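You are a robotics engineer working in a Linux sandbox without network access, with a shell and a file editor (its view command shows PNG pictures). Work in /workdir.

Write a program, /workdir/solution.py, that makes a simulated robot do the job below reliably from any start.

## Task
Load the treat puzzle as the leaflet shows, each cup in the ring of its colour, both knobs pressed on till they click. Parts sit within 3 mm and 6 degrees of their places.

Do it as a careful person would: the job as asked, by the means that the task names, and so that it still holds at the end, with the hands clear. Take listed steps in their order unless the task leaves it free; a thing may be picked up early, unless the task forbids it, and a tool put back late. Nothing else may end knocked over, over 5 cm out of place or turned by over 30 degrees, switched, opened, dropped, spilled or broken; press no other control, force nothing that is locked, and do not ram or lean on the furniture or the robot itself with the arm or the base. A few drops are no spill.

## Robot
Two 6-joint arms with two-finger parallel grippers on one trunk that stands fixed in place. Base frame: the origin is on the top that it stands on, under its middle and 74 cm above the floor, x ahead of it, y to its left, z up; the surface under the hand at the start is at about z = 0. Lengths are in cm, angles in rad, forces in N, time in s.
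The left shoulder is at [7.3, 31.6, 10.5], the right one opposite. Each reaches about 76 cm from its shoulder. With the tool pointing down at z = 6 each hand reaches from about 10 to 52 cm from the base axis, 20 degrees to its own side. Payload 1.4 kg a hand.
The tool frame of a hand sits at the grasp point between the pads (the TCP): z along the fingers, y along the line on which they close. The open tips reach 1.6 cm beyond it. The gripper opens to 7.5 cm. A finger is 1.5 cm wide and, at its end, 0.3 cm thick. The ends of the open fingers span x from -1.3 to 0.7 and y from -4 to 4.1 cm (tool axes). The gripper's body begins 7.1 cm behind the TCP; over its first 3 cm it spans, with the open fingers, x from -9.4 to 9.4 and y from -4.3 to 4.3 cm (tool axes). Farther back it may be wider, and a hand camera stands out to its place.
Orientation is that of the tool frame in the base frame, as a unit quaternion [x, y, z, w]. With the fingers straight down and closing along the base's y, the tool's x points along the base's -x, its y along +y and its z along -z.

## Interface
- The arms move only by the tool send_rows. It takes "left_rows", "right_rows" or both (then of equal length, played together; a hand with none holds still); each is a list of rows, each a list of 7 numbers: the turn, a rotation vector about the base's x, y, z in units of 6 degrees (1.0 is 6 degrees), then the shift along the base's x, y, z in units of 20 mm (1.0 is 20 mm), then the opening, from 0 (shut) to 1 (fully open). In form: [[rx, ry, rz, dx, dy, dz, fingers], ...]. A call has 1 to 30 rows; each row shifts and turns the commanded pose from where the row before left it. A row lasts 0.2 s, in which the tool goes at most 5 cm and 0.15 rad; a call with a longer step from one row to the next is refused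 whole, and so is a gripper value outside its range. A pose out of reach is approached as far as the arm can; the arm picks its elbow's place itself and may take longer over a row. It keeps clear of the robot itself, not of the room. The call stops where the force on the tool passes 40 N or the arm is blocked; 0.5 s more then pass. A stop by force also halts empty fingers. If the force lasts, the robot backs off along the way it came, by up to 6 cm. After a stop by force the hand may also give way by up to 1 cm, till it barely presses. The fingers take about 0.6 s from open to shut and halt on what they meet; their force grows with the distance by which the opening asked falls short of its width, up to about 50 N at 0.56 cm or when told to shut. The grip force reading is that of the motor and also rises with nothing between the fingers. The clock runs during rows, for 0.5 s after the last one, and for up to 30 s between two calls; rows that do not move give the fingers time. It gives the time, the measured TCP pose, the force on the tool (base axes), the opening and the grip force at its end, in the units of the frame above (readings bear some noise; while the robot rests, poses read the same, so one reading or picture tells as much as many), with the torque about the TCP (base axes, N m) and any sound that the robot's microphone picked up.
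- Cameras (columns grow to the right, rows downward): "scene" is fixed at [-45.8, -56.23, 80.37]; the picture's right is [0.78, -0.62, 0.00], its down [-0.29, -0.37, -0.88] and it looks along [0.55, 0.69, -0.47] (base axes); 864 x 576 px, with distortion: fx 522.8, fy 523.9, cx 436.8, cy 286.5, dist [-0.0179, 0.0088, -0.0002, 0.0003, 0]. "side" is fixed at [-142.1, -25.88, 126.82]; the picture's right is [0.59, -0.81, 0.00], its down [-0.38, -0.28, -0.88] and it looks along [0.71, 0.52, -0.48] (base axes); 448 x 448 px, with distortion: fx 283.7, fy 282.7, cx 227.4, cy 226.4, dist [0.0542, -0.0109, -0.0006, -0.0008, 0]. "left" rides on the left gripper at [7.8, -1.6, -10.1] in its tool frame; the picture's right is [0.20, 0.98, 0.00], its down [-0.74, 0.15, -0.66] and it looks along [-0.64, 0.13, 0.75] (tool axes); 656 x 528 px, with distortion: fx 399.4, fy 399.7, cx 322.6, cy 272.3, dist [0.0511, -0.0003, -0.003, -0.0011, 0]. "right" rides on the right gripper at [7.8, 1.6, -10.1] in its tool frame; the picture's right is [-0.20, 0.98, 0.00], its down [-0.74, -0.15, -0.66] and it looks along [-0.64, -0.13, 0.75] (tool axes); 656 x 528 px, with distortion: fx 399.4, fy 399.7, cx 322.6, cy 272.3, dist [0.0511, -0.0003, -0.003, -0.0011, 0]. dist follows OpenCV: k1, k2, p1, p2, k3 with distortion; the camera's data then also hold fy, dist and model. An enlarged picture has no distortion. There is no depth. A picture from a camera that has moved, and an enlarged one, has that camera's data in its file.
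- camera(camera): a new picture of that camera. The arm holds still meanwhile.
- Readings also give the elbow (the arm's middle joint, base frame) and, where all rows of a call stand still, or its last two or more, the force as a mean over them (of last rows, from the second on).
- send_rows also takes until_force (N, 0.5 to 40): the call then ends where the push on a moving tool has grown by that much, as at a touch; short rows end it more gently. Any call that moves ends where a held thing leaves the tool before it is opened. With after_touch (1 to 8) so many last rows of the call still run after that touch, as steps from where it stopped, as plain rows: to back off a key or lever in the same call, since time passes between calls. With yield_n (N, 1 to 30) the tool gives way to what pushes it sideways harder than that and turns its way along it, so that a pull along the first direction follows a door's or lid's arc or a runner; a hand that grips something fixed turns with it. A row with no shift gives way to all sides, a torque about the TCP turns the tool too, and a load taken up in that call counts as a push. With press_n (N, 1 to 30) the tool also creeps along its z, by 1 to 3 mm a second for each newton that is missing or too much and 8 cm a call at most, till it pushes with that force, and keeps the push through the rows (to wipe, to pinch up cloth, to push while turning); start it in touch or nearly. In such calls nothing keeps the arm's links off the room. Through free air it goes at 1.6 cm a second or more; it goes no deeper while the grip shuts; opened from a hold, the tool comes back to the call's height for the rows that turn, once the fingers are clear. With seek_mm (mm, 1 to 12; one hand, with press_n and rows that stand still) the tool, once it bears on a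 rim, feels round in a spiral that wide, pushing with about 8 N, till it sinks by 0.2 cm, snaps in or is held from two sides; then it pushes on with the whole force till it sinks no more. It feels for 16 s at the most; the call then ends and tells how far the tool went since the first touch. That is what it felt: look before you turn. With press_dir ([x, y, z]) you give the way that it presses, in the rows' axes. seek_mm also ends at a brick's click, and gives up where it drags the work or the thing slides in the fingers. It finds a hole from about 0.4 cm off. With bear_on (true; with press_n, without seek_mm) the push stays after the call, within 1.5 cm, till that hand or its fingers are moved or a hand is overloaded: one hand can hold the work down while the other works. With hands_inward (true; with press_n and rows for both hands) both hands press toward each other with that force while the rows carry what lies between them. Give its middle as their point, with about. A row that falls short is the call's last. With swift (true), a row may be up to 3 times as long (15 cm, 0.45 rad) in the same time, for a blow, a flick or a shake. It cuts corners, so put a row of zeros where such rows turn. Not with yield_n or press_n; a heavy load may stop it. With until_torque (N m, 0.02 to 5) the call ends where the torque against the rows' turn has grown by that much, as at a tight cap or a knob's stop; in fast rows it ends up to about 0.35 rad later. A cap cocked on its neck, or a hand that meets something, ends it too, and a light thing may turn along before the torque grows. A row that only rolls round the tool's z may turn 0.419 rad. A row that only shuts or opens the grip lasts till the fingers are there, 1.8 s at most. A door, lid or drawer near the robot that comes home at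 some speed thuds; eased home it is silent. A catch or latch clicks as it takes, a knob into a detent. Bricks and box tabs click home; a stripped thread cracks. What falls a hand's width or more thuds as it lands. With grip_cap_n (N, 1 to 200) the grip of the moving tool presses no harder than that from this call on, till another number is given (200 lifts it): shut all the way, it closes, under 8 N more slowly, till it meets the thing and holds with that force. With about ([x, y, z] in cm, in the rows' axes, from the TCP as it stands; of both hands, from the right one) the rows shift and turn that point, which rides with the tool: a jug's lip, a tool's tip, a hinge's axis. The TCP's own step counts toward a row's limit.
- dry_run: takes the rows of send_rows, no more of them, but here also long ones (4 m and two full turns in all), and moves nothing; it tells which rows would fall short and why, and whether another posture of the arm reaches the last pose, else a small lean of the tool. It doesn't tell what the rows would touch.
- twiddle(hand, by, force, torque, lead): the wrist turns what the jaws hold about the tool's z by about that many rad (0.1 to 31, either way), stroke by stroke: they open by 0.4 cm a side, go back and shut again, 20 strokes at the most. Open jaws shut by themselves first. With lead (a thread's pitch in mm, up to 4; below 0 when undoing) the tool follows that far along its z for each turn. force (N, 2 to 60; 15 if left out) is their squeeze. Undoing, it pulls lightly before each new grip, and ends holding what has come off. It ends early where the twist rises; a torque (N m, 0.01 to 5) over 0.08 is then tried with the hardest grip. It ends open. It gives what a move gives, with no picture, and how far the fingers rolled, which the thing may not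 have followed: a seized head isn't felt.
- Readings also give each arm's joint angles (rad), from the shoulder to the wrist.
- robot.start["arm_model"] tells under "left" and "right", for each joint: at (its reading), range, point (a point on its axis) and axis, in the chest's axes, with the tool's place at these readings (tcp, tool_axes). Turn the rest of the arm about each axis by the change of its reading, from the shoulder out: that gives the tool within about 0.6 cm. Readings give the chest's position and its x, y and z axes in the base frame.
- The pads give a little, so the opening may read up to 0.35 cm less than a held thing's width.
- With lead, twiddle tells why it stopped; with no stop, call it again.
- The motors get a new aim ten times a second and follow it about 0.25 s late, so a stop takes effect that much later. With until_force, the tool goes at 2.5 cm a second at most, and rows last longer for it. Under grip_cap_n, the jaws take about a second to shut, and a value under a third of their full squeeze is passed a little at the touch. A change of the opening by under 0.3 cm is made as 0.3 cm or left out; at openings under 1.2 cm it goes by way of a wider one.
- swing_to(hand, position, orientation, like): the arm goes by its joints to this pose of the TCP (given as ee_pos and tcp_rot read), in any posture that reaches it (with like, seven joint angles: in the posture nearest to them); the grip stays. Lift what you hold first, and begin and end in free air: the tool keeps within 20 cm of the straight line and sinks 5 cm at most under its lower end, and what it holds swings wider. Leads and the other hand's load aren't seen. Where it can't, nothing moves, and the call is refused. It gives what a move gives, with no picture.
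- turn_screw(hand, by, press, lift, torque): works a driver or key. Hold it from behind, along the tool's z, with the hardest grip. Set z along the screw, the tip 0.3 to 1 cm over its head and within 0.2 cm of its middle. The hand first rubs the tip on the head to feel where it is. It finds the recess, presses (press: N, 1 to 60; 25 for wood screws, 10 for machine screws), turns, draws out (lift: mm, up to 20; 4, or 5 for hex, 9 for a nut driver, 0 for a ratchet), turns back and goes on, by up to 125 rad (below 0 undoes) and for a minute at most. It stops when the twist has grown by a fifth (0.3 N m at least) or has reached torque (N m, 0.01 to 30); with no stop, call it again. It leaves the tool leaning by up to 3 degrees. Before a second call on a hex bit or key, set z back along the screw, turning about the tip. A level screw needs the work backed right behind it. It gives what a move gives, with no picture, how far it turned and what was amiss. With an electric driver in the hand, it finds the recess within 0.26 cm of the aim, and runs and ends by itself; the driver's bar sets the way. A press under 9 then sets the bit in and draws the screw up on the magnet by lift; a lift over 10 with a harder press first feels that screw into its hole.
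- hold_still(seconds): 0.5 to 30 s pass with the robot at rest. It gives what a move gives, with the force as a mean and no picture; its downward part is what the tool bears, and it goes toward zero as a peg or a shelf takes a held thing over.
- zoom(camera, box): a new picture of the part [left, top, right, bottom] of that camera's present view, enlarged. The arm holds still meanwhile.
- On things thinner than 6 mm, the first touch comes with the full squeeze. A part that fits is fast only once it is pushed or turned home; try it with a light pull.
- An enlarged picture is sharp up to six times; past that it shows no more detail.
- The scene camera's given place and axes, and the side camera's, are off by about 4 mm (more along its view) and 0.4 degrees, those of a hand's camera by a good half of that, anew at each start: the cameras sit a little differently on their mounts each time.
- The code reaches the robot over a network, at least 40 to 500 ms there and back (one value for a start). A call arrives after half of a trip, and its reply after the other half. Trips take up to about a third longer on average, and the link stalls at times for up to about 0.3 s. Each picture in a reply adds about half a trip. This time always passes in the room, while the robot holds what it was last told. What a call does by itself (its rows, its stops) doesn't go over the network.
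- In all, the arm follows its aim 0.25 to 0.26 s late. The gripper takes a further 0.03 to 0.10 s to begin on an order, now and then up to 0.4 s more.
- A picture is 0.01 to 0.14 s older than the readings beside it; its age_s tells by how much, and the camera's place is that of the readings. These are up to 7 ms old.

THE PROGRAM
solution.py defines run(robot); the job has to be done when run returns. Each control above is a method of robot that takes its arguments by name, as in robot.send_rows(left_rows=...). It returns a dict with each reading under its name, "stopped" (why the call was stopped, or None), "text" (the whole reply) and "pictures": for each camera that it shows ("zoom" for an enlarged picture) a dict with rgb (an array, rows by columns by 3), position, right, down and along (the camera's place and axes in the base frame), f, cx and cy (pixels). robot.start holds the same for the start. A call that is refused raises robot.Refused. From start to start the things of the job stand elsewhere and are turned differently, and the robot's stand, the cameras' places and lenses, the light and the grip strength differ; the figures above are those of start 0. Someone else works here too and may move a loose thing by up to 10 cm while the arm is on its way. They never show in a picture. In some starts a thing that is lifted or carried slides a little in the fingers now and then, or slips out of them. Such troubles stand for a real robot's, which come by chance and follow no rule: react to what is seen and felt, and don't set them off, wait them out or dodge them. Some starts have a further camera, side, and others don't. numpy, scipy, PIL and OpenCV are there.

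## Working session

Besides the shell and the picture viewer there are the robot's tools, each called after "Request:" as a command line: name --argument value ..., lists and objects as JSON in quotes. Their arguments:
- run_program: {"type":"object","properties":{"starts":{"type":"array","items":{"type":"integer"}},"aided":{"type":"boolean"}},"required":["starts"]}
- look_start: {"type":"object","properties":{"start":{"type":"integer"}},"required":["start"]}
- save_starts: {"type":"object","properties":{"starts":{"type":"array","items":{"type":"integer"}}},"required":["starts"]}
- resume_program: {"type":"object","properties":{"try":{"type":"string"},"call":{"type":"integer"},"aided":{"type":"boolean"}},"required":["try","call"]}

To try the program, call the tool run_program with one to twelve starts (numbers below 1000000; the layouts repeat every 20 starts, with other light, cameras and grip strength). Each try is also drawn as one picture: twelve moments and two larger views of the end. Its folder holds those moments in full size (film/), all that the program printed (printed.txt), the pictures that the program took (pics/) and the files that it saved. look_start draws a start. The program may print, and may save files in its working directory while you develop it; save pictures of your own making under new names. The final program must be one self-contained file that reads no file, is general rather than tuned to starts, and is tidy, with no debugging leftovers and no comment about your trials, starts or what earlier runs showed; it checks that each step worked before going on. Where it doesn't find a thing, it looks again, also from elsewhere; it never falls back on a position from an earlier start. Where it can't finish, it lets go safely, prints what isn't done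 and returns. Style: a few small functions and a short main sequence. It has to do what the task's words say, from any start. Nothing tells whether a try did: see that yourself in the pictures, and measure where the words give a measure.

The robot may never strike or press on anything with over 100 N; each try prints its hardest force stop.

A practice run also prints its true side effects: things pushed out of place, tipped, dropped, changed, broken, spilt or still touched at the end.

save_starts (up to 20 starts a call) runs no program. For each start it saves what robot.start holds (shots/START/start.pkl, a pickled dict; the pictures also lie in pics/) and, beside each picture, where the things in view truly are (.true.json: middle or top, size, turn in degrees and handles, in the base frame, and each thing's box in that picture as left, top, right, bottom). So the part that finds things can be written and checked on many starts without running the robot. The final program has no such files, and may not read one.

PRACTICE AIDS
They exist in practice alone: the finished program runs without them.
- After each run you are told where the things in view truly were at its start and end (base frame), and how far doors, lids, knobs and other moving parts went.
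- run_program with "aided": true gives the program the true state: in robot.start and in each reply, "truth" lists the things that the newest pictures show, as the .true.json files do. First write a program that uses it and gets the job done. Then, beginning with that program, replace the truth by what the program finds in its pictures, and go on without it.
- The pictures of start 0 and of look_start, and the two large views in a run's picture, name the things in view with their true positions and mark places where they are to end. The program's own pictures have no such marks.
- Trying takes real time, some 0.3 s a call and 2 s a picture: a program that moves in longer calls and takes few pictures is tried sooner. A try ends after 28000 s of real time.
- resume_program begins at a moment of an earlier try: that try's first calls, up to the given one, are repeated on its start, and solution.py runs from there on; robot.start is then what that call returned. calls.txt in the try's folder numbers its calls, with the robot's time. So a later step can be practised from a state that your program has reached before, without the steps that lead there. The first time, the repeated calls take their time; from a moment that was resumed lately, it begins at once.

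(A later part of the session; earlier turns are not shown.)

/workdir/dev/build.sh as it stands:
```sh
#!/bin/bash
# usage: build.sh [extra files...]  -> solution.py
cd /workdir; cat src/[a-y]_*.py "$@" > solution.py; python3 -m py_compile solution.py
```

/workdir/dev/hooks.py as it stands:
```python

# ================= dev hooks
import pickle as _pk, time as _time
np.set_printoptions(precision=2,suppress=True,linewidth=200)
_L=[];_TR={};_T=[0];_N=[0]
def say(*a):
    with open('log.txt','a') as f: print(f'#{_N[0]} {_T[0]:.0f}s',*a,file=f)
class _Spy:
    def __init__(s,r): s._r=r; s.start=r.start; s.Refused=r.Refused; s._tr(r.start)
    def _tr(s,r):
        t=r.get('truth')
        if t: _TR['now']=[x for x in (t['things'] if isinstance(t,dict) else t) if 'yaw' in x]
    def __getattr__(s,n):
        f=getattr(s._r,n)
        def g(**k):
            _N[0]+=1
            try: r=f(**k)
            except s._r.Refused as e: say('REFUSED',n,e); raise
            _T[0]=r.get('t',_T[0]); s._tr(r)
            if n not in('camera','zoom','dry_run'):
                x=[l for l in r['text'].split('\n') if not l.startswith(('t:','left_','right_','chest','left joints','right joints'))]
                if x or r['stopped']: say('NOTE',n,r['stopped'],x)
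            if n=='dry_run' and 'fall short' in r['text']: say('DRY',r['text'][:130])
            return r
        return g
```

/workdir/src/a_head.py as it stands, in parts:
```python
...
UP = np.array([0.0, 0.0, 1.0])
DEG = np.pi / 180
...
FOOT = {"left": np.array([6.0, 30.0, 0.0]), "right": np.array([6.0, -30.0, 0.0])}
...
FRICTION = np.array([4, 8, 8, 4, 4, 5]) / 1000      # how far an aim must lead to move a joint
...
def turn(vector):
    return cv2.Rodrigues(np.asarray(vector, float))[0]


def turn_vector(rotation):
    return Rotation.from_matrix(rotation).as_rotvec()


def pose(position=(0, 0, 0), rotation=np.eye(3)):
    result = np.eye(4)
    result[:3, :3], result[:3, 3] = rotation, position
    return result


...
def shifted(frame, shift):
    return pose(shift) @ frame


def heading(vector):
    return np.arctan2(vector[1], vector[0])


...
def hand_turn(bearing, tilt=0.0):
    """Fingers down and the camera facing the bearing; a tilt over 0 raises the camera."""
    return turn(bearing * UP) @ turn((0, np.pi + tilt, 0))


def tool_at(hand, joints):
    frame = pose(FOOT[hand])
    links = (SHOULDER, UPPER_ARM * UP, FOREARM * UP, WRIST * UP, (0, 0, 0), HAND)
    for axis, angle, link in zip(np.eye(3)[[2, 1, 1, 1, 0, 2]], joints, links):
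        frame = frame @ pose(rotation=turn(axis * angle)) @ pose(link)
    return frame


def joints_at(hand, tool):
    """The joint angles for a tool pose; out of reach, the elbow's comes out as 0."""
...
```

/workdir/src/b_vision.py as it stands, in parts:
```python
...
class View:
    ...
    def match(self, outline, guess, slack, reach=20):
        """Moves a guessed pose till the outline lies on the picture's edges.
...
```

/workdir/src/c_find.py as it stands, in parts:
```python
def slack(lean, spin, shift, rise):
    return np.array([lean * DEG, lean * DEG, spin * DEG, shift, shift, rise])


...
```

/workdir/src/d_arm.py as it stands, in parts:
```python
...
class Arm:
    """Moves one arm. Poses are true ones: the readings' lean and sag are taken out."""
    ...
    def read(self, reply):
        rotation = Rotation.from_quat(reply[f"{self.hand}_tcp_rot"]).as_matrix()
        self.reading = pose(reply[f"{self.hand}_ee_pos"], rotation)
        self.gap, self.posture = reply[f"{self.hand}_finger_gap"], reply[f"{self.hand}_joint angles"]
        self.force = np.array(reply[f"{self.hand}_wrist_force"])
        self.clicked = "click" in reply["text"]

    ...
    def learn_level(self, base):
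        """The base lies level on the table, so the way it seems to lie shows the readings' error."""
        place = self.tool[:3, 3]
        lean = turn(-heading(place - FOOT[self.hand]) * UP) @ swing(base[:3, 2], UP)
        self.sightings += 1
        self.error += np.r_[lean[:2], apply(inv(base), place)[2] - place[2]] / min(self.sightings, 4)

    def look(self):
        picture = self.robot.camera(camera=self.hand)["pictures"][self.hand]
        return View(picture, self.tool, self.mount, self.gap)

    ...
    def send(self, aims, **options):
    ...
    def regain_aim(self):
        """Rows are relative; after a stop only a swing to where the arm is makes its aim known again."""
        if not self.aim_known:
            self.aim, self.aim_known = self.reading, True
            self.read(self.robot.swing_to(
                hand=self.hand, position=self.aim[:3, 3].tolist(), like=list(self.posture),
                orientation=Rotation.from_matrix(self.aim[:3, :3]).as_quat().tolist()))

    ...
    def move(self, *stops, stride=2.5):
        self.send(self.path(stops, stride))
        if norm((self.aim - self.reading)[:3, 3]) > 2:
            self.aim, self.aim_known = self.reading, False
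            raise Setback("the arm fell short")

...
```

Request:
run_program --starts '[8]' --aided true

```text
start 8: the program ran to its end; ended at 68 s after 64 calls; force stops 0; side effects: none; picture: runs/008_start8/film.png
truly, at the start (base frame, cm): puzzle base middle [30.0, 6.8, 2.9], turned 1.0 degrees; mint treat middle [38.8, 40.6, 1.6], turned 0.0 degrees; liver treat middle [39.5, 28.9, 1.6], turned 37.0 degrees; mint treat middle [34.1, 25.0, 1.6], turned 175.0 degrees; liver treat middle [20.2, 36.1, 1.6], turned 15.0 degrees; mint treat middle [28.1, 36.5, 1.6], turned 92.0 degrees; liver treat middle [34.6, 33.4, 1.6], turned -50.0 degrees; mint treat middle [20.2, 31.1, 1.6], turned 1.0 degrees; hiding cup middle [31.1, -28.2, 2.7], turned -82.0 degrees; hiding cup middle [20.7, -15.9, 2.7], turned -128.0 degrees; hiding cup middle [22.6, -31.9, 2.7], turned 51.0 degrees; bone cover middle [38.4, -22.1, 2.1], turned -82.0 degrees; lock knob middle [29.4, 25.6, 2.1], turned -65.0 degrees; treat parts board middle [29.4, 33.4, 0.6], turned -90.0 degrees; cup parts board middle [30.7, -23.2, 0.6], turned -82.0 degrees; puzzle leaflet middle [59.9, 15.8, 13.3], turned -91.0 degrees
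truly, at the end (base frame, cm): puzzle base middle [30.0, 6.8, 2.9], turned 1.0 degrees; mint treat middle [38.8, 40.6, 1.6], turned 0.0 degrees; liver treat middle [39.5, 28.9, 1.6], turned 37.0 degrees; mint treat middle [34.1, 25.0, 1.6], turned 175.0 degrees; liver treat middle [20.2, 36.1, 1.6], turned 15.0 degrees; mint treat middle [28.1, 36.5, 1.6], turned 92.0 degrees; liver treat middle [34.6, 33.4, 1.6], turned -50.0 degrees; mint treat middle [20.2, 31.1, 1.6], turned 1.0 degrees; hiding cup middle [31.1, -28.2, 2.7], turned -82.0 degrees; hiding cup middle [20.7, -15.9, 2.7], turned -128.0 degrees; hiding cup middle [22.6, -31.9, 2.7], turned 51.0 degrees; bone cover middle [38.4, -22.1, 2.1], turned -82.0 degrees; lock knob middle [29.4, 25.6, 2.1], turned -65.0 degrees; treat parts board middle [29.4, 33.4, 0.6], turned -90.0 degrees; cup parts board middle [30.7, -23.2, 0.6], turned -82.0 degrees; puzzle leaflet middle [59.9, 15.8, 13.3], turned -91.0 degrees
```

```bash
cd /workdir && cat runs/008_start8/log.txt
```

```text
#3 3s 0 [ -5.2  13.9 -14.4   6.5   0.6   3.7] [0. 0. 0. 0. 0. 0.]
#4 4s 0 [ -5.2  13.9 -14.4   6.5   0.6   3.7] [0. 0. 0. 0. 0. 0.]
#5 6s 2 [ -5.2  13.9 -14.4   6.5   0.6   3.7] [0. 0. 0. 0. 0. 0.]
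#6 7s 4 [ -0.2  16.  -15.4   7.2   2.8   4.7] [-3.  0.  0.  0. -2.  0.]
#7 8s 6 [ -0.2  16.  -15.4   7.2   2.8   4.7] [-3.  0.  0.  0. -2.  0.]
#8 9s 8 [ -0.2  16.  -15.4   7.2   2.8   4.7] [-3.  0.  0.  0. -2.  0.]
#9 10s 10 [  3.7  16.2 -16.8  12.2   5.2   4.7] [-7.  2.  0.  4. -3.  0.]
#10 11s 12 [  7.5  15.5 -15.7  11.7   5.2   4.2] [-12.   2.   0.   4.  -3.   0.]
#11 12s 14 [  7.5  15.5 -15.7  11.7   5.2   4.2] [-12.   2.   0.   4.  -3.   0.]
#12 13s 16 [  9.9  17.5 -16.6  14.7   5.5   6.7] [-14.   2.   0.   7.  -3.  -2.]
#13 14s 18 [  9.9  17.5 -16.6  14.7   5.5   6.7] [-14.   2.   0.   7.  -3.  -2.]
#14 15s 20 [ 21.3  15.6 -16.2  17.2  17.5  14.1] [-24.   2.   0.   9. -14.  -9.]
#15 16s 22 [ 20.4  17.6 -18.   19.   17.7  17.2] [-23.   2.   0.   9. -14. -11.]
#16 17s 24 [ 20.4  17.6 -18.   19.   17.7  17.2] [-23.   2.   0.   9. -14. -11.]
#17 18s 24 [ 20.4  17.6 -18.   19.   17.7  17.2] [-23.   2.   0.   9. -14. -11.]
#18 19s 24 [ 20.4  17.6 -18.   19.   17.7  17.2] [-23.   2.   0.   9. -14. -11.]
#19 20s 22 [ 20.4  17.6 -18.   19.   17.7  17.2] [-23.   2.   0.   9. -14. -11.]
#20 22s 20 [ 20.4  17.6 -18.   19.   17.7  17.2] [-23.   2.   0.   9. -14. -11.]
#21 23s 18 [ 20.4  17.6 -18.   19.   17.7  17.2] [-23.   2.   0.   9. -14. -11.]
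#22 24s 16 [ 17.7  16.2 -16.6  17.1  15.5  14.5] [-21.   2.   0.   9. -14.  -9.]
#23 25s 14 [ 17.7  16.2 -16.6  17.1  15.5  14.5] [-21.   2.   0.   9. -14.  -9.]
#24 26s 12 [ 15.   16.1 -15.8  14.5  13.4  14. ] [-19.   0.   0.   7. -12.  -7.]
#25 27s 10 [ 15.   16.1 -15.8  14.5  13.4  14. ] [-19.   0.   0.   7. -12.  -9.]
#26 28s 8 [ 15.   16.1 -15.8  14.5  13.4  14. ] [-19.   0.   0.   7. -12.  -9.]
#27 29s 6 [ 10.   16.1 -16.2  14.8  13.4   9.1] [-14.   0.   0.   7. -10.  -6.]
#28 30s 4 [ 10.   16.1 -16.2  14.8  13.4   9.1] [-14.   0.   0.   7. -10.  -6.]
#29 31s 2 [  6.4  14.3 -10.4   5.7   4.9   7.4] [-10.   0.   5.  -2.  -3.  -4.]
#30 32s 0 [  2.9  14.1 -10.5   6.    5.    3.9] [-9.  0.  5. -2. -3. -2.]
#31 33s -2 [  2.9  14.1 -10.5   6.    5.    3.9] [-9.  0.  5. -2. -3. -2.]
#32 34s -4 [-2.5 10.1 -7.7  3.7 -1.4  0.4] [-2. -5.  9. -5.  2.  3.]
#33 35s -6 [-2.5 10.1 -7.7  3.7 -1.4  0.4] [-2. -5.  9. -5.  2.  3.]
#34 36s -8 [-2.5 10.1 -7.7  3.7 -1.4  0.4] [-2. -5.  9. -5.  2.  3.]
#35 37s -10 [-6.1 -0.5  2.3 -5.7 -0.4 -3.2] [  2. -15.  17. -14.   2.   7.]
#36 38s -12 [-6.1 -0.5  2.3 -5.7 -0.4 -3.2] [  2. -15.  17. -14.   2.   7.]
#37 40s -14 [-7.2 -4.3  6.6 -9.8 -4.8 -2.3] [  4. -19.  23. -17.   9.   7.]
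#38 41s -16 [-7.2 -4.3  6.6 -9.8 -4.8 -2.3] [  4. -19.  23. -17.   9.   7.]
#39 42s -18 [-13.8  -6.9   9.6 -11.5 -11.1 -12.8] [ 11. -22.  26. -21.  14.  17.]
#40 43s -20 [-13.3  -8.8  11.3 -13.3 -11.3 -14.3] [ 11. -22.  26. -21.  14.  17.]
#41 44s -22 [-17.8 -10.1  12.7 -16.6 -17.8 -16.8] [ 14. -24.  28. -24.  21.  21.]
#42 45s -24 [-17.8 -10.1  12.7 -16.6 -17.8 -16.8] [ 14. -24.  28. -24.  21.  21.]
#43 46s -24 [-17.8 -10.1  12.7 -16.6 -17.8 -16.8] [ 14. -24.  28. -24.  21.  21.]
#44 47s -24 [-17.8 -10.1  12.7 -16.6 -17.8 -16.8] [ 14. -24.  28. -24.  21.  21.]
#45 48s -20 [-17.8 -10.1  12.7 -16.6 -17.8 -16.8] [ 14. -24.  28. -24.  21.  21.]
#46 49s -16 [-15.7 -10.2  12.8 -16.6 -17.8 -16.7] [ 12. -24.  28. -24.  19.  19.]
#47 50s -12 [-15.4 -10.4  13.9 -17.4 -17.8 -16.3] [ 11. -24.  28. -22.  19.  19.]
#48 51s -8 [-12.7  -8.   11.1 -11.4 -15.1 -15.6] [  9. -24.  28. -19.  18.  19.]
#49 52s -4 [ -9.5  -7.3  10.7  -7.7 -14.6 -14.7] [  5. -22.  26. -15.  16.  19.]
#50 53s 0 [-3.4 -6.   9.4 -7.  -4.4 -4.4] [ -2. -19.  24. -14.   5.   7.]
#51 54s 4 [ 1.1 -2.   6.4 -2.2 -1.8  0. ] [ -5. -17.  21. -10.   4.   3.]
#52 56s 8 [5.2 4.3 0.6 1.1 0.6 4.2] [ -9. -10.  16.  -5.   2.   1.]
#53 57s 12 [5.2 4.3 0.6 1.1 0.6 4.2] [ -9. -10.  16.  -7.   2.   1.]
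#54 58s 16 [ 11.   16.  -14.6  14.2   5.5   5.8] [-16.   0.   2.   5.  -5.  -2.]
#55 59s 20 [ 13.2  15.4 -13.6  13.8   5.5   7.9] [-17.   0.   2.   5.  -3.  -6.]
#56 60s 24 [ 24.   18.  -16.4  19.1  17.7  21.2] [-28.   4.  -2.  12. -16. -16.]
#57 61s -30 [-25.1 -13.4  14.9 -24.5 -25.1 -23.9] [ 21. -31.  33. -33.  26.  28.]
#58 62s 30 [ 27.   30.1 -28.9  29.1  22.5  24. ] [-31.  16. -14.  23. -23. -21.]
#59 63s -30 [-22.5 -17.3  17.5 -25.7 -21.4 -21.3] [ 19. -33.  35. -35.  24.  26.]
#60 64s -10 [-11.2 -16.7  16.9 -16.7 -14.  -10.1] [  7. -33.  33. -24.  14.  15.]
#61 65s 0 [-0.9 -4.2  7.9 -5.  -6.2 -1.9] [ -3. -19.  24. -14.   7.   7.]
#62 66s 10 [ 9.   5.3 -3.4  8.   1.   3.7] [-14. -10.  14.  -2.   2.   0.]
#63 67s 20 [ 18.   18.  -16.2  17.3  11.7  14.8] [-23.   2.   0.   9.  -9. -11.]
#64 68s 30 [ 29.3  26.6 -23.9  27.7  22.4  24.3] [-33.  13.  -9.  21. -21. -20.]
```

```bash
cd /workdir && cat > dev/x2.py <<'E'
def run(robot):
    robot=_Spy(robot);t=[t for t in _TR['now'] if t['name']=='puzzle base'][0]
    B0=pose([*t['centre'][:2],0],turn(UP*t['yaw']*DEG));h='left'
    A=Arm(robot,h);A.regain_aim()
    p=B0[:3,3]+(0,0,10);R=hand_turn(heading(p-FOOT[h]))
    A.move(pose(p,R));v=A.look();m=v.match(base_outline,B0,slack(3,3,1,1),60);A.learn_level(m.pose)
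    v=A.look();B=v.match(base_outline,B0,slack(3,3,1,1),45).pose
    for name,d in(('x',[0,0,0,.03,0,0]),('z',[0,0,0,0,0,-.03]),('ry',[0,.002,0,0,0,0]),('j1',None)):
        def step(T,k):
            if d is None: return tool_at(h,joints_at(h,T)+np.array([.001*k,0,0,0,0,0]))
            return pose(T[:3,3]+k*np.array(d[3:]),turn(k*np.array(d[:3]))@T[:3,:3])
        A.send([step(A.aim,k) for k in(10,20,30,30)]);T0=A.tool;B=A.look().match(base_outline,B,slack(3,3,1,1),20).pose;Bs=B;q0=np.array(A.posture)
        for k in range(14):
            A.send([step(A.aim,1)]*2);B=A.look().match(base_outline,B,slack(3,3,1,1),12).pose;T=Bs@inv(B)@A.tool
            f=lambda T:np.r_[10*(T-T0)[:3,3],1000*turn_vector(T[:3,:3]@T0[:3,:3].T)].round(1)
            say(name,k+1,f(A.tool),f(T),(1000*(np.array(A.posture)-q0))[[0,1,3,4,5,6]].round())
E
dev/build.sh dev/hooks.py dev/x2.py
```

```text
(no output)
```

Request:
run_program --starts '[8]' --aided true

```text
start 8: the program ran to its end; ended at 88 s after 124 calls; force stops 0; side effects: none; picture: runs/009_start8/film.png
truly, at the start (base frame, cm): puzzle base middle [30.0, 6.8, 2.9], turned 1.0 degrees; mint treat middle [38.8, 40.6, 1.6], turned 0.0 degrees; liver treat middle [39.5, 28.9, 1.6], turned 37.0 degrees; mint treat middle [34.1, 25.0, 1.6], turned 175.0 degrees; liver treat middle [20.2, 36.1, 1.6], turned 15.0 degrees; mint treat middle [28.1, 36.5, 1.6], turned 92.0 degrees; liver treat middle [34.6, 33.4, 1.6], turned -50.0 degrees; mint treat middle [20.2, 31.1, 1.6], turned 1.0 degrees; hiding cup middle [31.1, -28.2, 2.7], turned -82.0 degrees; hiding cup middle [20.7, -15.9, 2.7], turned -128.0 degrees; hiding cup middle [22.6, -31.9, 2.7], turned 51.0 degrees; bone cover middle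 [38.4, -22.1, 2.1], turned -82.0 degrees; lock knob middle [29.4, 25.6, 2.1], turned -65.0 degrees; treat parts board middle [29.4, 33.4, 0.6], turned -90.0 degrees; cup parts board middle [30.7, -23.2, 0.6], turned -82.0 degrees; puzzle leaflet middle [59.9, 15.8, 13.3], turned -91.0 degrees
truly, at the end (base frame, cm): puzzle base middle [30.0, 6.8, 2.9], turned 1.0 degrees; mint treat middle [38.8, 40.6, 1.6], turned 0.0 degrees; liver treat middle [39.5, 28.9, 1.6], turned 37.0 degrees; mint treat middle [34.1, 25.0, 1.6], turned 175.0 degrees; liver treat middle [20.2, 36.1, 1.6], turned 15.0 degrees; mint treat middle [28.1, 36.5, 1.6], turned 92.0 degrees; liver treat middle [34.6, 33.4, 1.6], turned -50.0 degrees; mint treat middle [20.2, 31.1, 1.6], turned 1.0 degrees; hiding cup middle [29.5, -18.3, 2.7], turned -82.0 degrees; hiding cup middle [31.1, -28.2, 2.7], turned -82.0 degrees; hiding cup middle [20.7, -15.9, 2.7], turned -128.0 degrees; hiding cup middle [22.6, -31.9, 2.7], turned 51.0 degrees; bone cover middle [38.4, -22.1, 2.1], turned -82.0 degrees; lock knob middle [29.4, 25.6, 2.1], turned -65.0 degrees; cup parts board middle [30.7, -23.2, 0.6], turned -82.0 degrees; treat parts board middle [29.4, 33.4, 0.6], turned -90.0 degrees
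```

```bash
cd /workdir && cat runs/009_start8/log.txt
```

```text
#8 7s x 1 [0. 0. 0. 0. 0. 0.] [ 0.  -0.   0.   0.2  0.  -0. ] [0. 0. 0. 0. 0. 0.]
#10 8s x 2 [0. 0. 0. 0. 0. 0.] [ 0.  -0.   0.   0.2  0.2 -0.1] [0. 0. 0. 0. 0. 0.]
#12 10s x 3 [ 0.3 -0.2  0.   0.  -0.   0. ] [ 0.6 -0.3 -0.1  0.5  0.1 -0.1] [ 0.  3. -5.  2.  0.  0.]
#14 11s x 4 [ 0.3 -0.2  0.   0.  -0.   0. ] [ 0.6 -0.3 -0.1  0.5  0.2 -0.1] [ 0.  3. -5.  2.  0.  0.]
#16 13s x 5 [ 0.7 -0.7  0.  -0.   0.  -0. ] [ 1.  -0.8 -0.1  0.9  0.5 -0.2] [ 0.  7. -8.  2.  0.  0.]
#18 14s x 6 [ 0.7 -0.7  0.  -0.   0.  -0. ] [ 1.  -0.8 -0.1  0.8  0.5 -0.2] [ 0.  7. -8.  2.  0.  0.]
#20 15s x 7 [ 0.7 -0.7  0.  -0.   0.  -0. ] [ 1.  -0.8 -0.1  0.8  0.4 -0.2] [ 0.  7. -8.  2.  0.  0.]
#22 17s x 8 [ 2.1 -0.1 -0.3  0.3 -0.   0. ] [ 2.4 -0.1 -0.2  1.2  1.   0.2] [ -4.   9. -12.   4.   0.  -3.]
#24 18s x 9 [ 2.1 -0.1 -0.3  0.3 -0.   0. ] [ 2.4 -0.1 -0.2  1.3  1.1  0.1] [ -4.   9. -12.   4.   0.  -3.]
#26 19s x 10 [ 2.1 -0.1 -0.3  0.3 -0.   0. ] [ 2.3 -0.1 -0.2  1.3  0.9  0.3] [ -4.   9. -12.   4.   0.  -3.]
#28 21s x 11 [ 2.6 -0.5 -0.4  0.3 -0.   0. ] [ 2.7 -0.4 -0.3  1.2  0.8  0.1] [ -4.  10. -14.   4.   0.  -3.]
#30 22s x 12 [ 2.6 -0.5 -0.4  0.3 -0.   0. ] [ 2.7 -0.4 -0.3  1.3  0.7  0.1] [ -4.  10. -14.   4.   0.  -3.]
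#32 24s x 13 [ 2.6 -0.5 -0.4  0.3 -0.   0. ] [ 2.7 -0.4 -0.3  1.2  0.8  0.1] [ -4.  10. -14.   4.   0.  -3.]
#34 25s x 14 [ 3.8  0.1 -0.5  0.5 -0.1  0. ] [ 4.   0.2 -0.4  1.4  0.7 -0. ] [ -5.  14. -17.   5.   0.  -7.]
#38 28s z 1 [0. 0. 0. 0. 0. 0.] [-0.   0.  -0.  -0.1 -0.2  0.1] [0. 0. 0. 0. 0. 0.]
#40 29s z 2 [0. 0. 0. 0. 0. 0.] [-0.  -0.  -0.   0.1 -0.1  0.1] [0. 0. 0. 0. 0. 0.]
#42 31s z 3 [0. 0. 0. 0. 0. 0.] [-0.  -0.  -0.   0.  -0.1  0. ] [0. 0. 0. 0. 0. 0.]
#44 32s z 4 [-0.5  0.2 -0.9 -0.   0.  -0. ] [-0.2  0.2 -1.2  0.6  0.5 -0.1] [ 2.  0.  5. -5.  0.  0.]
#46 34s z 5 [-0.5  0.2 -0.9 -0.   0.  -0. ] [-0.2  0.2 -1.2  0.6  0.7 -0.2] [ 2.  0.  5. -5.  0.  0.]
#48 35s z 6 [-0.5  0.5 -2.4  0.8  1.9  0. ] [-0.4  0.3 -2.6  1.6  1.  -0.5] [ 2.  0. 10. -9.  0.  0.]
#50 36s z 7 [-0.5  0.6 -2.4  0.8  1.9  0. ] [-0.4  0.4 -2.6  1.4  0.9 -0.4] [ 2.  0. 10. -9.  0.  0.]
#52 38s z 8 [-0.5  0.6 -2.4  0.8  1.9  0. ] [-0.4  0.4 -2.6  1.5  1.  -0.5] [ 2.  0. 10. -9.  0.  0.]
#54 39s z 9 [-0.6  0.7 -3.   0.8  1.9  0. ] [-0.5  0.5 -3.5  1.6  0.9 -0.5] [  0.   0.  14. -12.   0.   0.]
#56 40s z 10 [-0.2  0.5 -4.   3.4  3.   0.2] [-0.2  0.2 -4.4  2.3  2.1 -0.6] [  0.   3.  14. -14.   0.   0.]
#58 42s z 11 [-0.2  0.5 -4.   3.4  3.   0.2] [-0.2  0.3 -4.4  2.3  2.3 -0.7] [  0.   3.  14. -14.   0.   0.]
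#60 43s z 12 [-0.2  0.5 -4.   3.4  3.   0.2] [-0.2  0.3 -4.4  2.2  2.2 -0.6] [  0.   3.  14. -14.   0.   0.]
#62 44s z 13 [-0.2  0.5 -4.   3.4  3.   0.2] [-0.2  0.3 -4.4  2.1  2.2 -0.6] [  0.   3.  14. -14.   0.   0.]
#64 46s z 14 [ 0.1  0.2 -4.9  3.4  3.   0.2] [ 0.1 -0.  -5.4  2.4  2.2 -0.5] [  0.   5.  15. -17.   0.   0.]
#68 49s ry 1 [0.3 0.5 0.  1.5 3.8 3.7] [ 0.4  0.6 -0.  -0.1  4.4  2.8] [-2.  2. -4.  5. -2.  0.]
#70 50s ry 2 [0.3 0.5 0.  1.5 3.8 3.7] [ 0.4  0.6 -0.  -0.2  4.4  2.9] [-2.  2. -4.  5. -2.  0.]
#72 52s ry 3 [0.4 0.5 0.  1.5 3.8 3.7] [ 0.4  0.6 -0.  -0.   4.3  2.8] [-2.  2. -4.  5. -2.  0.]
#74 53s ry 4 [ 0.   0.2  0.1 -0.8  9.   3.6] [ 0.1  0.3 -0.  -0.6  7.7  3.2] [-2.  5. -9.  9. -6.  2.]
#76 54s ry 5 [ 0.   0.2  0.1 -0.8  9.   3.6] [ 0.1  0.3 -0.  -0.6  7.8  3.2] [-2.  5. -9.  9. -6.  2.]
#78 56s ry 6 [ 0.   0.2  0.1 -0.8  9.   3.6] [ 0.1  0.3 -0.  -0.6  7.8  3.2] [-2.  5. -9.  9. -6.  2.]
#80 57s ry 7 [ 0.1  0.7 -0.8  0.6 12.7  6.2] [ 0.5  0.9 -0.9 -0.8 11.9  5.5] [-5.  7. -9.  9. -7.  0.]
#82 58s ry 8 [ 0.5  0.6  0.1  0.7 12.7  6.2] [ 0.5  0.9 -0.  -0.4 12.   5.5] [ -5.   7. -12.  12.  -7.   0.]
#84 60s ry 9 [ 0.5  0.6  0.1  0.7 12.7  6.2] [ 0.5  0.8 -0.1 -0.2 11.8  5.6] [ -5.   7. -12.  12.  -7.   0.]
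#86 61s ry 10 [ 0.   0.6 -0.6  0.3 17.1  6.1] [ 0.3  0.7 -0.9 -0.4 15.7  5.7] [ -5.  10. -12.  12. -11.   0.]
#88 63s ry 11 [-0.1  0.4 -0.4  1.3 19.  -0.9] [ 0.2  0.5 -0.9 -0.5 19.7  0.6] [ -5.  14. -16.  17. -13.  -5.]
#90 64s ry 12 [-0.2  0.2 -0.4  2.  20.8 -0.9] [ 0.2  0.3 -0.9 -1.4 22.6  0.8] [ -5.  16. -19.  21. -14.  -5.]
#92 65s ry 13 [-0.2  0.2 -0.4  2.  20.8 -0.9] [ 0.2  0.3 -0.9 -1.1 22.5  0.8] [ -5.  16. -19.  21. -14.  -5.]
#94 67s ry 14 [ 0.3  0.7 -0.4  1.6 25.3  3.5] [ 0.7  0.8 -0.9 -0.8 25.6  2.8] [ -9.  19. -25.  24. -16.  -7.]
#98 70s j1 1 [0. 0. 0. 0. 0. 0.] [-0.   0.  -0.  -0.2 -0.1  0. ] [0. 0. 0. 0. 0. 0.]
#100 71s j1 2 [ 0.4  0.6  0.1  0.1 -0.   2.6] [ 0.5  0.6 -0.  -0.2  0.1  2.4] [-2.  0.  0.  0.  0.  0.]
#102 73s j1 3 [ 0.4  0.6  0.1  0.1 -0.   2.6] [ 0.5  0.6 -0.  -0.1  0.2  2.3] [-2.  0.  0.  0.  0.  0.]
#104 74s j1 4 [ 0.4  0.6  0.1  0.1 -0.   2.6] [ 0.5  0.7 -0.  -0.3  0.1  2.3] [-2.  0.  0.  0.  0.  0.]
#106 75s j1 5 [ 0.9  0.9  0.   0.2 -0.1  2.6] [ 0.9  1.1 -0.  -0.1 -0.7  4.5] [-4.  0.  0. -2.  0.  0.]
#108 77s j1 6 [ 0.9  0.9  0.   0.2 -0.1  2.6] [ 0.9  1.1 -0.   0.1 -0.7  4.5] [-4.  0.  0. -2.  0.  0.]
#110 78s j1 7 [ 1.3  1.3 -0.1  0.2 -0.   4.5] [ 1.2  1.5  0.   0.5 -0.6  5.6] [-5.  0.  0.  0.  0.  0.]
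#112 80s j1 8 [ 1.6  1.6 -0.2  0.3 -0.   4.5] [ 1.5  1.9 -0.  -0.1 -0.3  5.9] [-7.  0.  0.  0.  0. -2.]
#114 81s j1 9 [ 1.7  1.7 -0.2  2.2 -0.8  7.1] [ 1.4  1.9 -0.   0.3 -0.6  7.1] [-7.  0.  0. -2.  1.  0.]
#116 82s j1 10 [ 1.7  1.7 -0.2  2.2 -0.8  7.1] [ 1.5  1.8 -0.   0.3 -0.6  7.2] [-7.  0.  0. -2.  1.  0.]
#118 84s j1 11 [ 2.3  2.5 -0.1  0.4 -0.   8.9] [ 2.   2.6 -0.  -0.6 -0.4  9.2] [-9.  0.  0. -2.  1.  0.]
#120 85s j1 12 [ 2.3  2.4 -0.2  0.4 -0.   8.9] [ 2.   2.5 -0.  -0.5 -0.4  9.2] [-9.  0.  0. -2.  1.  0.]
#122 86s j1 13 [ 2.3  2.4 -0.2  0.4 -0.   8.9] [ 2.   2.6 -0.  -0.5 -0.4  9.2] [-9.  0.  0. -2.  1.  0.]
#124 88s j1 14 [ 2.7  3.  -0.1  2.4 -0.7 10.9] [ 2.4  3.1  0.  -0.1 -0.3 11.3] [-11.   0.   0.  -2.   1.   0.]
```

```bash
cd /workdir && cat > dev/x2.py <<'E'
def run(robot):
    robot=_Spy(robot);D={}
    h='left';p=(30,30,10)
    A=Arm(robot,h);A.regain_aim()
    A.move(pose(p,hand_turn(.3)));q0=joints_at(h,A.aim);L=[]
    seq=list(range(0,42,2))
    for k in seq:
        T=tool_at(h,q0+k/1000*np.array([1,1,-1,1,1,1]));A.aim=T
        A.read(robot.swing_to(hand=h,position=T[:3,3].tolist(),orientation=Rotation.from_matrix(T[:3,:3]).as_quat().tolist(),like=list(A.posture)))
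        say(k,(k*np.array([1,1,-1,1,1,1])-(joints_at(h,A.reading)-q0)*1000).round(1))
    A.move(pose(p,hand_turn(0)),pose(np.array(p)+(1,0,0),hand_turn(0)))
    for name,d in(('x',[0,0,0,.02,0,0]),('y',[0,0,0,0,.02,0]),('rz',[0,0,.002,0,0,0])):
        def step(T,k): return pose(T[:3,3]+k*np.array(d[3:]),turn(k*np.array(d[:3]))@T[:3,:3])
        A.send([step(A.aim,k) for k in(10,20,30,30)]);o=[]
        for k in range(30):
            A.send([step(A.aim,1)]);i='xy'.find(name)
            o.append((round(10*A.aim[i,3],1),round(10*A.reading[i,3],1)) if i>=0 else tuple(round(1000*heading(-T[:3,0])) for T in(A.aim,A.reading)))
        say(name,' '.join(f'{a}:{b}' for a,b in o))
E
dev/build.sh dev/hooks.py dev/x2.py
```

```text
(no output)
```

Request:
run_program --starts '[8]' --aided true

```text
start 8: the program ran to its end; ended at 104 s after 117 calls; force stops 0; side effects: none; picture: runs/010_start8/film.png
truly, at the start (base frame, cm): puzzle base middle [30.0, 6.8, 2.9], turned 1.0 degrees; mint treat middle [38.8, 40.6, 1.6], turned 0.0 degrees; liver treat middle [39.5, 28.9, 1.6], turned 37.0 degrees; mint treat middle [34.1, 25.0, 1.6], turned 175.0 degrees; liver treat middle [20.2, 36.1, 1.6], turned 15.0 degrees; mint treat middle [28.1, 36.5, 1.6], turned 92.0 degrees; liver treat middle [34.6, 33.4, 1.6], turned -50.0 degrees; mint treat middle [20.2, 31.1, 1.6], turned 1.0 degrees; hiding cup middle [31.1, -28.2, 2.7], turned -82.0 degrees; hiding cup middle [20.7, -15.9, 2.7], turned -128.0 degrees; hiding cup middle [22.6, -31.9, 2.7], turned 51.0 degrees; bone cover middle [38.4, -22.1, 2.1], turned -82.0 degrees; lock knob middle [29.4, 25.6, 2.1], turned -65.0 degrees; treat parts board middle [29.4, 33.4, 0.6], turned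 -90.0 degrees; cup parts board middle [30.7, -23.2, 0.6], turned -82.0 degrees; puzzle leaflet middle [59.9, 15.8, 13.3], turned -91.0 degrees
truly, at the end (base frame, cm): puzzle base middle [30.0, 6.8, 2.9], turned 1.0 degrees; mint treat middle [38.8, 40.6, 1.6], turned 0.0 degrees; liver treat middle [39.5, 28.9, 1.6], turned 37.0 degrees; mint treat middle [34.1, 25.0, 1.6], turned 175.0 degrees; liver treat middle [20.2, 36.1, 1.6], turned 15.0 degrees; mint treat middle [28.1, 36.5, 1.6], turned 92.0 degrees; liver treat middle [34.6, 33.4, 1.6], turned -50.0 degrees; mint treat middle [20.2, 31.1, 1.6], turned 1.0 degrees; hiding cup middle [31.1, -28.2, 2.7], turned -82.0 degrees; hiding cup middle [20.7, -15.9, 2.7], turned -128.0 degrees; hiding cup middle [22.6, -31.9, 2.7], turned 51.0 degrees; bone cover middle [38.4, -22.1, 2.1], turned -82.0 degrees; lock knob middle [29.4, 25.6, 2.1], turned -65.0 degrees; treat parts board middle [29.4, 33.4, 0.6], turned -90.0 degrees; cup parts board middle [30.7, -23.2, 0.6], turned -82.0 degrees; puzzle leaflet middle [59.9, 15.8, 13.3], turned -91.0 degrees
```

```bash
cd /workdir && cat runs/010_start8/log.txt
```

```text
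#3 3s 0 [  5.2 -13.9  14.4  -6.5  -0.6  -3.7]
#4 4s 2 [  7.2 -11.9  12.4  -4.5   1.4  -1.7]
#5 5s 4 [  4.5 -11.6  11.4  -3.5   1.2  -0.4]
#6 6s 6 [ 6.5 -9.6  9.4 -1.5  3.2  1.6]
#7 7s 8 [ 8.5 -7.6  7.4  0.5  5.2  3.6]
#8 8s 10 [ 3.6 -5.4  5.5  2.3  5.2  4.6]
#9 8s 12 [ 5.6 -3.4  3.5  4.3  7.2  6.6]
#10 9s 14 [ 4.5 -3.   3.2  4.4  7.1  7.8]
#11 10s 16 [ 6.5 -1.   1.2  6.4  9.1  9.8]
#12 11s 18 [ 2.   1.3 -1.1  0.8  6.4  9.2]
#13 12s 20 [ 4.   2.9 -2.7  2.8  8.4 11.2]
#14 13s 22 [ 6.   4.9 -4.7  4.8 10.4 13.2]
#15 14s 24 [ 6.   4.3 -7.2  2.2  7.8  6.9]
#16 14s 26 [ 3.7  5.1 -7.4  2.   3.7  6.8]
#17 15s 28 [ 6.9  6.9 -9.1  3.8  7.7  9.9]
#18 16s 30 [  3.6   8.  -10.2   5.9   7.8   6.6]
#19 17s 32 [  5.2   9.9 -12.1   7.9   9.8   8.3]
#20 18s 34 [ 4.5  3.4 -6.8  1.3  7.2  7.3]
#21 19s 36 [ 6.5  5.4 -8.8  3.3  9.2  9.3]
#22 20s 38 [  8.5   7.4 -10.8   5.3  11.2  11.3]
#23 20s 40 [  4.7   9.7 -14.1   8.5   9.4   9.5]
#55 49s x 316.2:312.6 316.4:313.4 316.6:313.4 316.8:314.0 317.0:314.0 317.2:314.0 317.4:314.0 317.6:314.5 317.8:314.7 318.0:315.1 318.2:315.1 318.4:315.1 318.6:315.1 318.8:315.1 319.0:316.1 319.2:316.1 319.4:317.4 319.6:317.4 319.8:317.4 320.0:317.4 320.2:317.8 320.4:317.8 320.6:317.9 320.8:318.7 321.0:318.7 321.2:318.7 321.4:318.7 321.6:318.7 321.8:318.7 322.0:319.2
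#86 77s y 306.2:303.4 306.4:303.4 306.6:303.4 306.8:303.9 307.0:304.6 307.2:304.6 307.4:304.6 307.6:304.6 307.8:304.6 308.0:305.1 308.2:305.5 308.4:305.6 308.6:305.6 308.8:306.1 309.0:306.1 309.2:306.1 309.4:307.1 309.6:307.1 309.8:307.1 310.0:307.1 310.2:307.7 310.4:307.7 310.6:307.7 310.8:308.5 311.0:308.5 311.2:309.0 311.4:309.0 311.6:309.0 311.8:309.8 312.0:309.8
#117 104s rz 62:50 64:50 66:58 68:58 70:58 72:58 74:62 76:62 78:62 80:70 82:70 84:70 86:70 88:76 90:76 92:76 94:82 96:82 98:82 100:82 102:90 104:90 106:90 108:94 110:94 112:98 114:100 116:106 118:106 120:106
```

```bash
cd /workdir && cat > dev/x2.py <<'E'
class Arm2(Arm):
    def __init__(s,*a):
        s.play=np.zeros(6);s.lags=np.array([-FRICTION,FRICTION]);super().__init__(*a)
    def send(s,aims,**o):
        w=(s.lags[1]-s.lags[0])/2
        for a,b in zip([s.aim,*aims],aims): s.play=np.clip(s.play+joints_at(s.hand,b)-joints_at(s.hand,a),-w,w)
        super().send(aims,**o)
    def nudge(s,goal,mode):
        h=s.hand;w=(s.lags[1]-s.lags[0])/2;now=joints_at(h,s.reading);qa=joints_at(h,s.aim)
        tw=turn_vector(goal[:3,:3]@s.reading[:3,:3].T);tw*=norm(tw)>.02
        d=(goal-s.reading)[:3,3];R=turn(tw)@s.aim[:3,:3];want=d*(.8 if norm(d)<.2 else 1)
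        if mode=='B':
            for _ in range(30):
                push=s.play+joints_at(h,pose(s.aim[:3,3]+d,R))-qa
                miss=want-(tool_at(h,now+push-np.clip(push,-w,w))-s.reading)[:3,3]
                if norm(miss*(1,1,.3))<.015:break
                d=d+.7*miss
        s.send([pose(s.aim[:3,3]+k*d,turn(k*tw)@s.aim[:3,:3]) for k in((.35,.7,.9,1) if norm(d)>.3 else(.7,1))])
        new=joints_at(h,s.reading);lag=joints_at(h,s.aim)-new
        s.lags+=.15*(lag-s.lags)*(np.outer((-1,1),new-now)>.003)
def run(robot):
    robot=_Spy(robot);rng=np.random.default_rng(0)
    for h,p in(('left',(30,20,10)),('right',(38,-10,10))):
        A=Arm2(robot,h);A.regain_aim();R=hand_turn(heading(p-FOOT[h])+.3)
        for mode in 'BC'*5:
            G=pose(p+rng.normal(size=3)*[1,1,.3],R);A.move(shifted(G,2*UP+rng.normal(size=3)*[2,2,0]),shifted(G,UP+rng.normal(size=3)*[.5,.5,0]));o=''
            for j in range(8):
                A.nudge(G,mode);e=10*(A.reading-G)[:3,3];o+=f'{norm(e[:2]):.1f}/{e[2]:.0f} '
                if norm(e[:2])<.6 and abs(e[2])<1.5:break
            o+='| '
            for j in range(3):
                G=shifted(G,-.3*UP);A.nudge(G,mode);e=10*(A.reading-G)[:3,3];o+=f'{norm(e[:2]):.1f}/{e[2]:.0f} '
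            say(h,mode,o,round(1000*norm(turn_vector(G[:3,:3]@A.reading[:3,:3].T))))
        say((A.lags*1000).round())
E
dev/build.sh dev/hooks.py dev/x2.py
```

```text
(no output)
```

Request:
run_program --starts '[1,8]' --aided true

```text
start 1: the program crashed; ended at 173 s after 111 calls; force stops 0; side effects: none; picture: runs/011_start1/film.png
truly, at the start (base frame, cm): puzzle base middle [23.8, 13.2, 2.9], turned 178.0 degrees; mint treat middle [39.1, 49.0, 1.6], turned 89.0 degrees; liver treat middle [30.0, 50.3, 1.6], turned 73.0 degrees; mint treat middle [35.3, 42.3, 1.6], turned -37.0 degrees; liver treat middle [43.5, 27.4, 0.8], turned 127.0 degrees; mint treat middle [28.0, 44.8, 1.6], turned -10.0 degrees; liver treat middle [29.4, 35.5, 1.6], turned -11.0 degrees; mint treat middle [23.3, 43.0, 1.6], turned -90.0 degrees; hiding cup middle [30.0, -9.0, 2.7], turned -90.0 degrees; hiding cup middle [30.2, -19.0, 2.7], turned -90.0 degrees; hiding cup middle [20.9, -13.1, 2.7], turned -25.0 degrees; hiding cup middle [10.3, -13.8, 1.9], turned 26.0 degrees; bone cover middle [38.3, -14.0, 2.1], turned -90.0 degrees; lock knob middle [20.6, 48.1, 2.1], turned 21.0 degrees; lock knob middle [21.1, 33.7, 2.1], turned -2.0 degrees; treat parts board middle [30.5, 43.0, 0.6], turned -90.0 degrees
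truly, at the end (base frame, cm): puzzle base middle [23.8, 13.2, 2.9], turned 178.0 degrees; mint treat middle [39.1, 49.0, 1.6], turned 89.0 degrees; liver treat middle [30.0, 50.3, 1.6], turned 73.0 degrees; mint treat middle [35.3, 42.3, 1.6], turned -37.0 degrees; liver treat middle [43.5, 27.4, 0.8], turned 127.0 degrees; mint treat middle [28.0, 44.8, 1.6], turned -10.0 degrees; liver treat middle [29.4, 35.5, 1.6], turned -11.0 degrees; mint treat middle [23.3, 43.0, 1.6], turned -90.0 degrees; hiding cup middle [27.0, -8.7, 2.7], turned -89.0 degrees; hiding cup middle [30.2, -19.0, 2.7], turned -90.0 degrees; hiding cup middle [20.9, -13.1, 2.7], turned -25.0 degrees; hiding cup middle [10.3, -13.8, 1.9], turned 26.0 degrees; bone cover middle [38.3, -14.0, 2.1], turned -90.0 degrees; lock knob middle [20.6, 48.1, 2.1], turned 21.0 degrees; lock knob middle [21.1, 33.7, 2.1], turned -2.0 degrees; cup parts board middle [30.5, -14.0, 0.6], turned -90.0 degrees
Traceback (most recent call last):
  File "solution.py", line 538, in run
    G=pose(p+rng.normal(size=3)*[1,1,.3],R);A.move(shifted(G,2*UP+rng.normal(size=3)*[2,2,0]),shifted(G,UP+rng.normal(size=3)*[.5,.5,0]));o=''
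                                            ~~~~~~^^^^^^^^^^^^^^^^^^^^^^^^^^^^^^^^^^^^^^^^^^^^^^^^^^^^^^^^^^^^^^^^^^^^^^^^^^^^^^^^^^^^^^^
  File "solution.py", line 460, in move
    raise Setback("the arm fell short")
<run_path>.Setback: the arm fell short

start 8: the program crashed; ended at 153 s after 111 calls; force stops 0; side effects: none; picture: runs/011_start8/film.png
truly, at the start (base frame, cm): puzzle base middle [30.0, 6.8, 2.9], turned 1.0 degrees; mint treat middle [38.8, 40.6, 1.6], turned 0.0 degrees; liver treat middle [39.5, 28.9, 1.6], turned 37.0 degrees; mint treat middle [34.1, 25.0, 1.6], turned 175.0 degrees; liver treat middle [20.2, 36.1, 1.6], turned 15.0 degrees; mint treat middle [28.1, 36.5, 1.6], turned 92.0 degrees; liver treat middle [34.6, 33.4, 1.6], turned -50.0 degrees; mint treat middle [20.2, 31.1, 1.6], turned 1.0 degrees; hiding cup middle [31.1, -28.2, 2.7], turned -82.0 degrees; hiding cup middle [20.7, -15.9, 2.7], turned -128.0 degrees; hiding cup middle [22.6, -31.9, 2.7], turned 51.0 degrees; bone cover middle [38.4, -22.1, 2.1], turned -82.0 degrees; lock knob middle [29.4, 25.6, 2.1], turned -65.0 degrees; treat parts board middle [29.4, 33.4, 0.6], turned -90.0 degrees; cup parts board middle [30.7, -23.2, 0.6], turned -82.0 degrees; puzzle leaflet middle [59.9, 15.8, 13.3], turned -91.0 degrees
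truly, at the end (base frame, cm): puzzle base middle [30.0, 6.8, 2.9], turned 1.0 degrees; mint treat middle [38.8, 40.6, 1.6], turned 0.0 degrees; liver treat middle [39.5, 28.9, 1.6], turned 37.0 degrees; mint treat middle [34.1, 25.0, 1.6], turned 175.0 degrees; liver treat middle [20.2, 36.1, 1.6], turned 15.0 degrees; mint treat middle [28.1, 36.5, 1.6], turned 92.0 degrees; liver treat middle [34.6, 33.4, 1.6], turned -50.0 degrees; mint treat middle [20.2, 31.1, 1.6], turned 1.0 degrees; hiding cup middle [31.1, -28.2, 2.7], turned -82.0 degrees; hiding cup middle [20.7, -15.9, 2.7], turned -128.0 degrees; hiding cup middle [22.6, -31.9, 2.7], turned 51.0 degrees; bone cover middle [38.4, -22.1, 2.1], turned -82.0 degrees; lock knob middle [29.4, 25.6, 2.1], turned -65.0 degrees; treat parts board middle [29.4, 33.4, 0.6], turned -90.0 degrees; cup parts board middle [30.7, -23.2, 0.6], turned -82.0 degrees; puzzle leaflet middle [59.9, 15.8, 13.3], turned -91.0 degrees
Traceback (most recent call last):
  File "solution.py", line 538, in run
    G=pose(p+rng.normal(size=3)*[1,1,.3],R);A.move(shifted(G,2*UP+rng.normal(size=3)*[2,2,0]),shifted(G,UP+rng.normal(size=3)*[.5,.5,0]));o=''
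                                            ~~~~~~^^^^^^^^^^^^^^^^^^^^^^^^^^^^^^^^^^^^^^^^^^^^^^^^^^^^^^^^^^^^^^^^^^^^^^^^^^^^^^^^^^^^^^^
  File "solution.py", line 460, in move
    raise Setback("the arm fell short")
<run_path>.Setback: the arm fell short
```

```bash
cd /workdir && for s in 1 8; do cut -d' ' -f3- runs/011_start$s/log.txt | sort -s -k2,2; done
```

```text
 5.   9.  10.   4.   4.   6.]]
[[ -1.  -9.  -7. -10.  -4.  -3.]
left B 0.4/-2 0.3/-1 | 0.5/1 0.6/-0 0.3/-0  5
left B 0.7/-0 0.2/0 | 0.6/1 0.4/-0 2.2/-1  8
left B 1.4/-0 0.4/0 | 0.8/0 0.7/-0 0.8/0  4
left B 0.3/-1 | 0.8/0 0.2/-0 0.4/1  5
left B 3.0/2 1.6/0 0.9/-1 0.3/-1 | 0.4/1 1.6/-1 0.7/-0  6
right B 1.0/0 1.5/-0 1.3/1 1.1/1 1.1/-1 0.6/0 0.8/-0 0.4/-0 | 1.2/-1 0.8/-1 1.3/-1  4
right B 1.0/0 0.9/3 1.5/-2 1.0/1 0.6/-1 0.7/-0 1.5/1 1.4/-1 | 1.3/-1 0.8/-0 0.8/0  9
left C 5.6/2 0.5/-4 1.7/-4 0.2/1 | 1.2/3 0.6/-0 1.2/1  4
left C 4.5/3 0.8/-2 0.3/-2 0.3/-2 1.9/-2 0.6/1 0.9/1 0.4/1 | 1.5/2 0.7/-0 1.0/1  5
left C 1.3/2 1.2/1 0.5/-0 | 0.3/2 0.4/-0 0.8/-0  9
left C 3.8/4 1.2/1 0.5/0 | 1.8/1 0.5/-2 1.6/-1  5
left C 7.4/5 0.7/-4 0.6/-3 2.0/-1 0.3/2 0.7/1 0.8/1 0.7/1 | 0.6/-1 0.5/0 0.5/1  5
right C 0.1/3 0.7/-1 0.2/-1 | 0.3/-1 0.5/-0 0.3/-0  8
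NOTE send_rows None ['right hand out of reach, approached as far as the arm can: row 3 (row 3: joint 4 at its end (1 is at the shoulder); short by 1.2 cm and 0.0 rad)']
 2.  10.   4.   6.  -1.   6.]]
[[ -3.  -9. -13.  -6.  -4.  -3.]
left B 0.3/0 | 0.7/-1 1.2/1 0.4/0  11
left B 0.4/0 | 1.2/-0 0.7/-1 0.7/1  8
left B 1.3/-1 1.3/-0 0.3/0 | 1.1/-0 1.0/2 0.2/-1  8
left B 0.3/-0 | 0.1/1 0.3/0 0.7/-1  8
left B 0.8/1 0.9/1 0.8/1 0.5/-1 | 0.5/0 0.3/0 0.5/-1  7
right B 2.3/-0 1.0/-0 1.2/0 0.9/-1 0.8/-0 1.2/0 0.7/-0 1.0/-0 | 2.3/-0 1.2/-2 0.8/1  4
right B 1.2/1 0.7/1 0.4/-0 | 0.9/0 0.5/0 0.5/0  14
left C 1.9/1 2.7/0 2.0/-0 0.3/-2 0.6/-2 1.2/-2 1.2/0 1.2/0 | 0.2/3 3.1/4 0.7/-2  10
left C 4.8/4 1.4/-3 1.1/-2 1.5/-2 1.9/-1 0.4/2 0.2/1 | 2.0/3 0.5/-1 1.0/-0  7
left C 1.4/3 0.9/0 0.6/0 0.4/-1 | 0.9/1 0.1/0 0.0/-0  14
left C 2.8/3 1.7/-0 0.4/-1 | 1.4/-0 0.3/0 0.5/1  13
left C 6.1/4 0.7/-5 1.8/-4 1.0/-0 0.2/1 | 0.6/4 2.7/2 0.1/-2  9
right C 0.9/3 1.5/-0 1.4/-3 1.1/-1 0.9/-0 0.8/0 1.0/0 1.2/0 | 2.1/-3 2.7/0 1.3/3  4
NOTE send_rows None ['right hand out of reach, approached as far as the arm can: row 3 (row 3: joint 4 at its end (1 is at the shoulder); short by 1.5 cm and 0.0 rad)']
```

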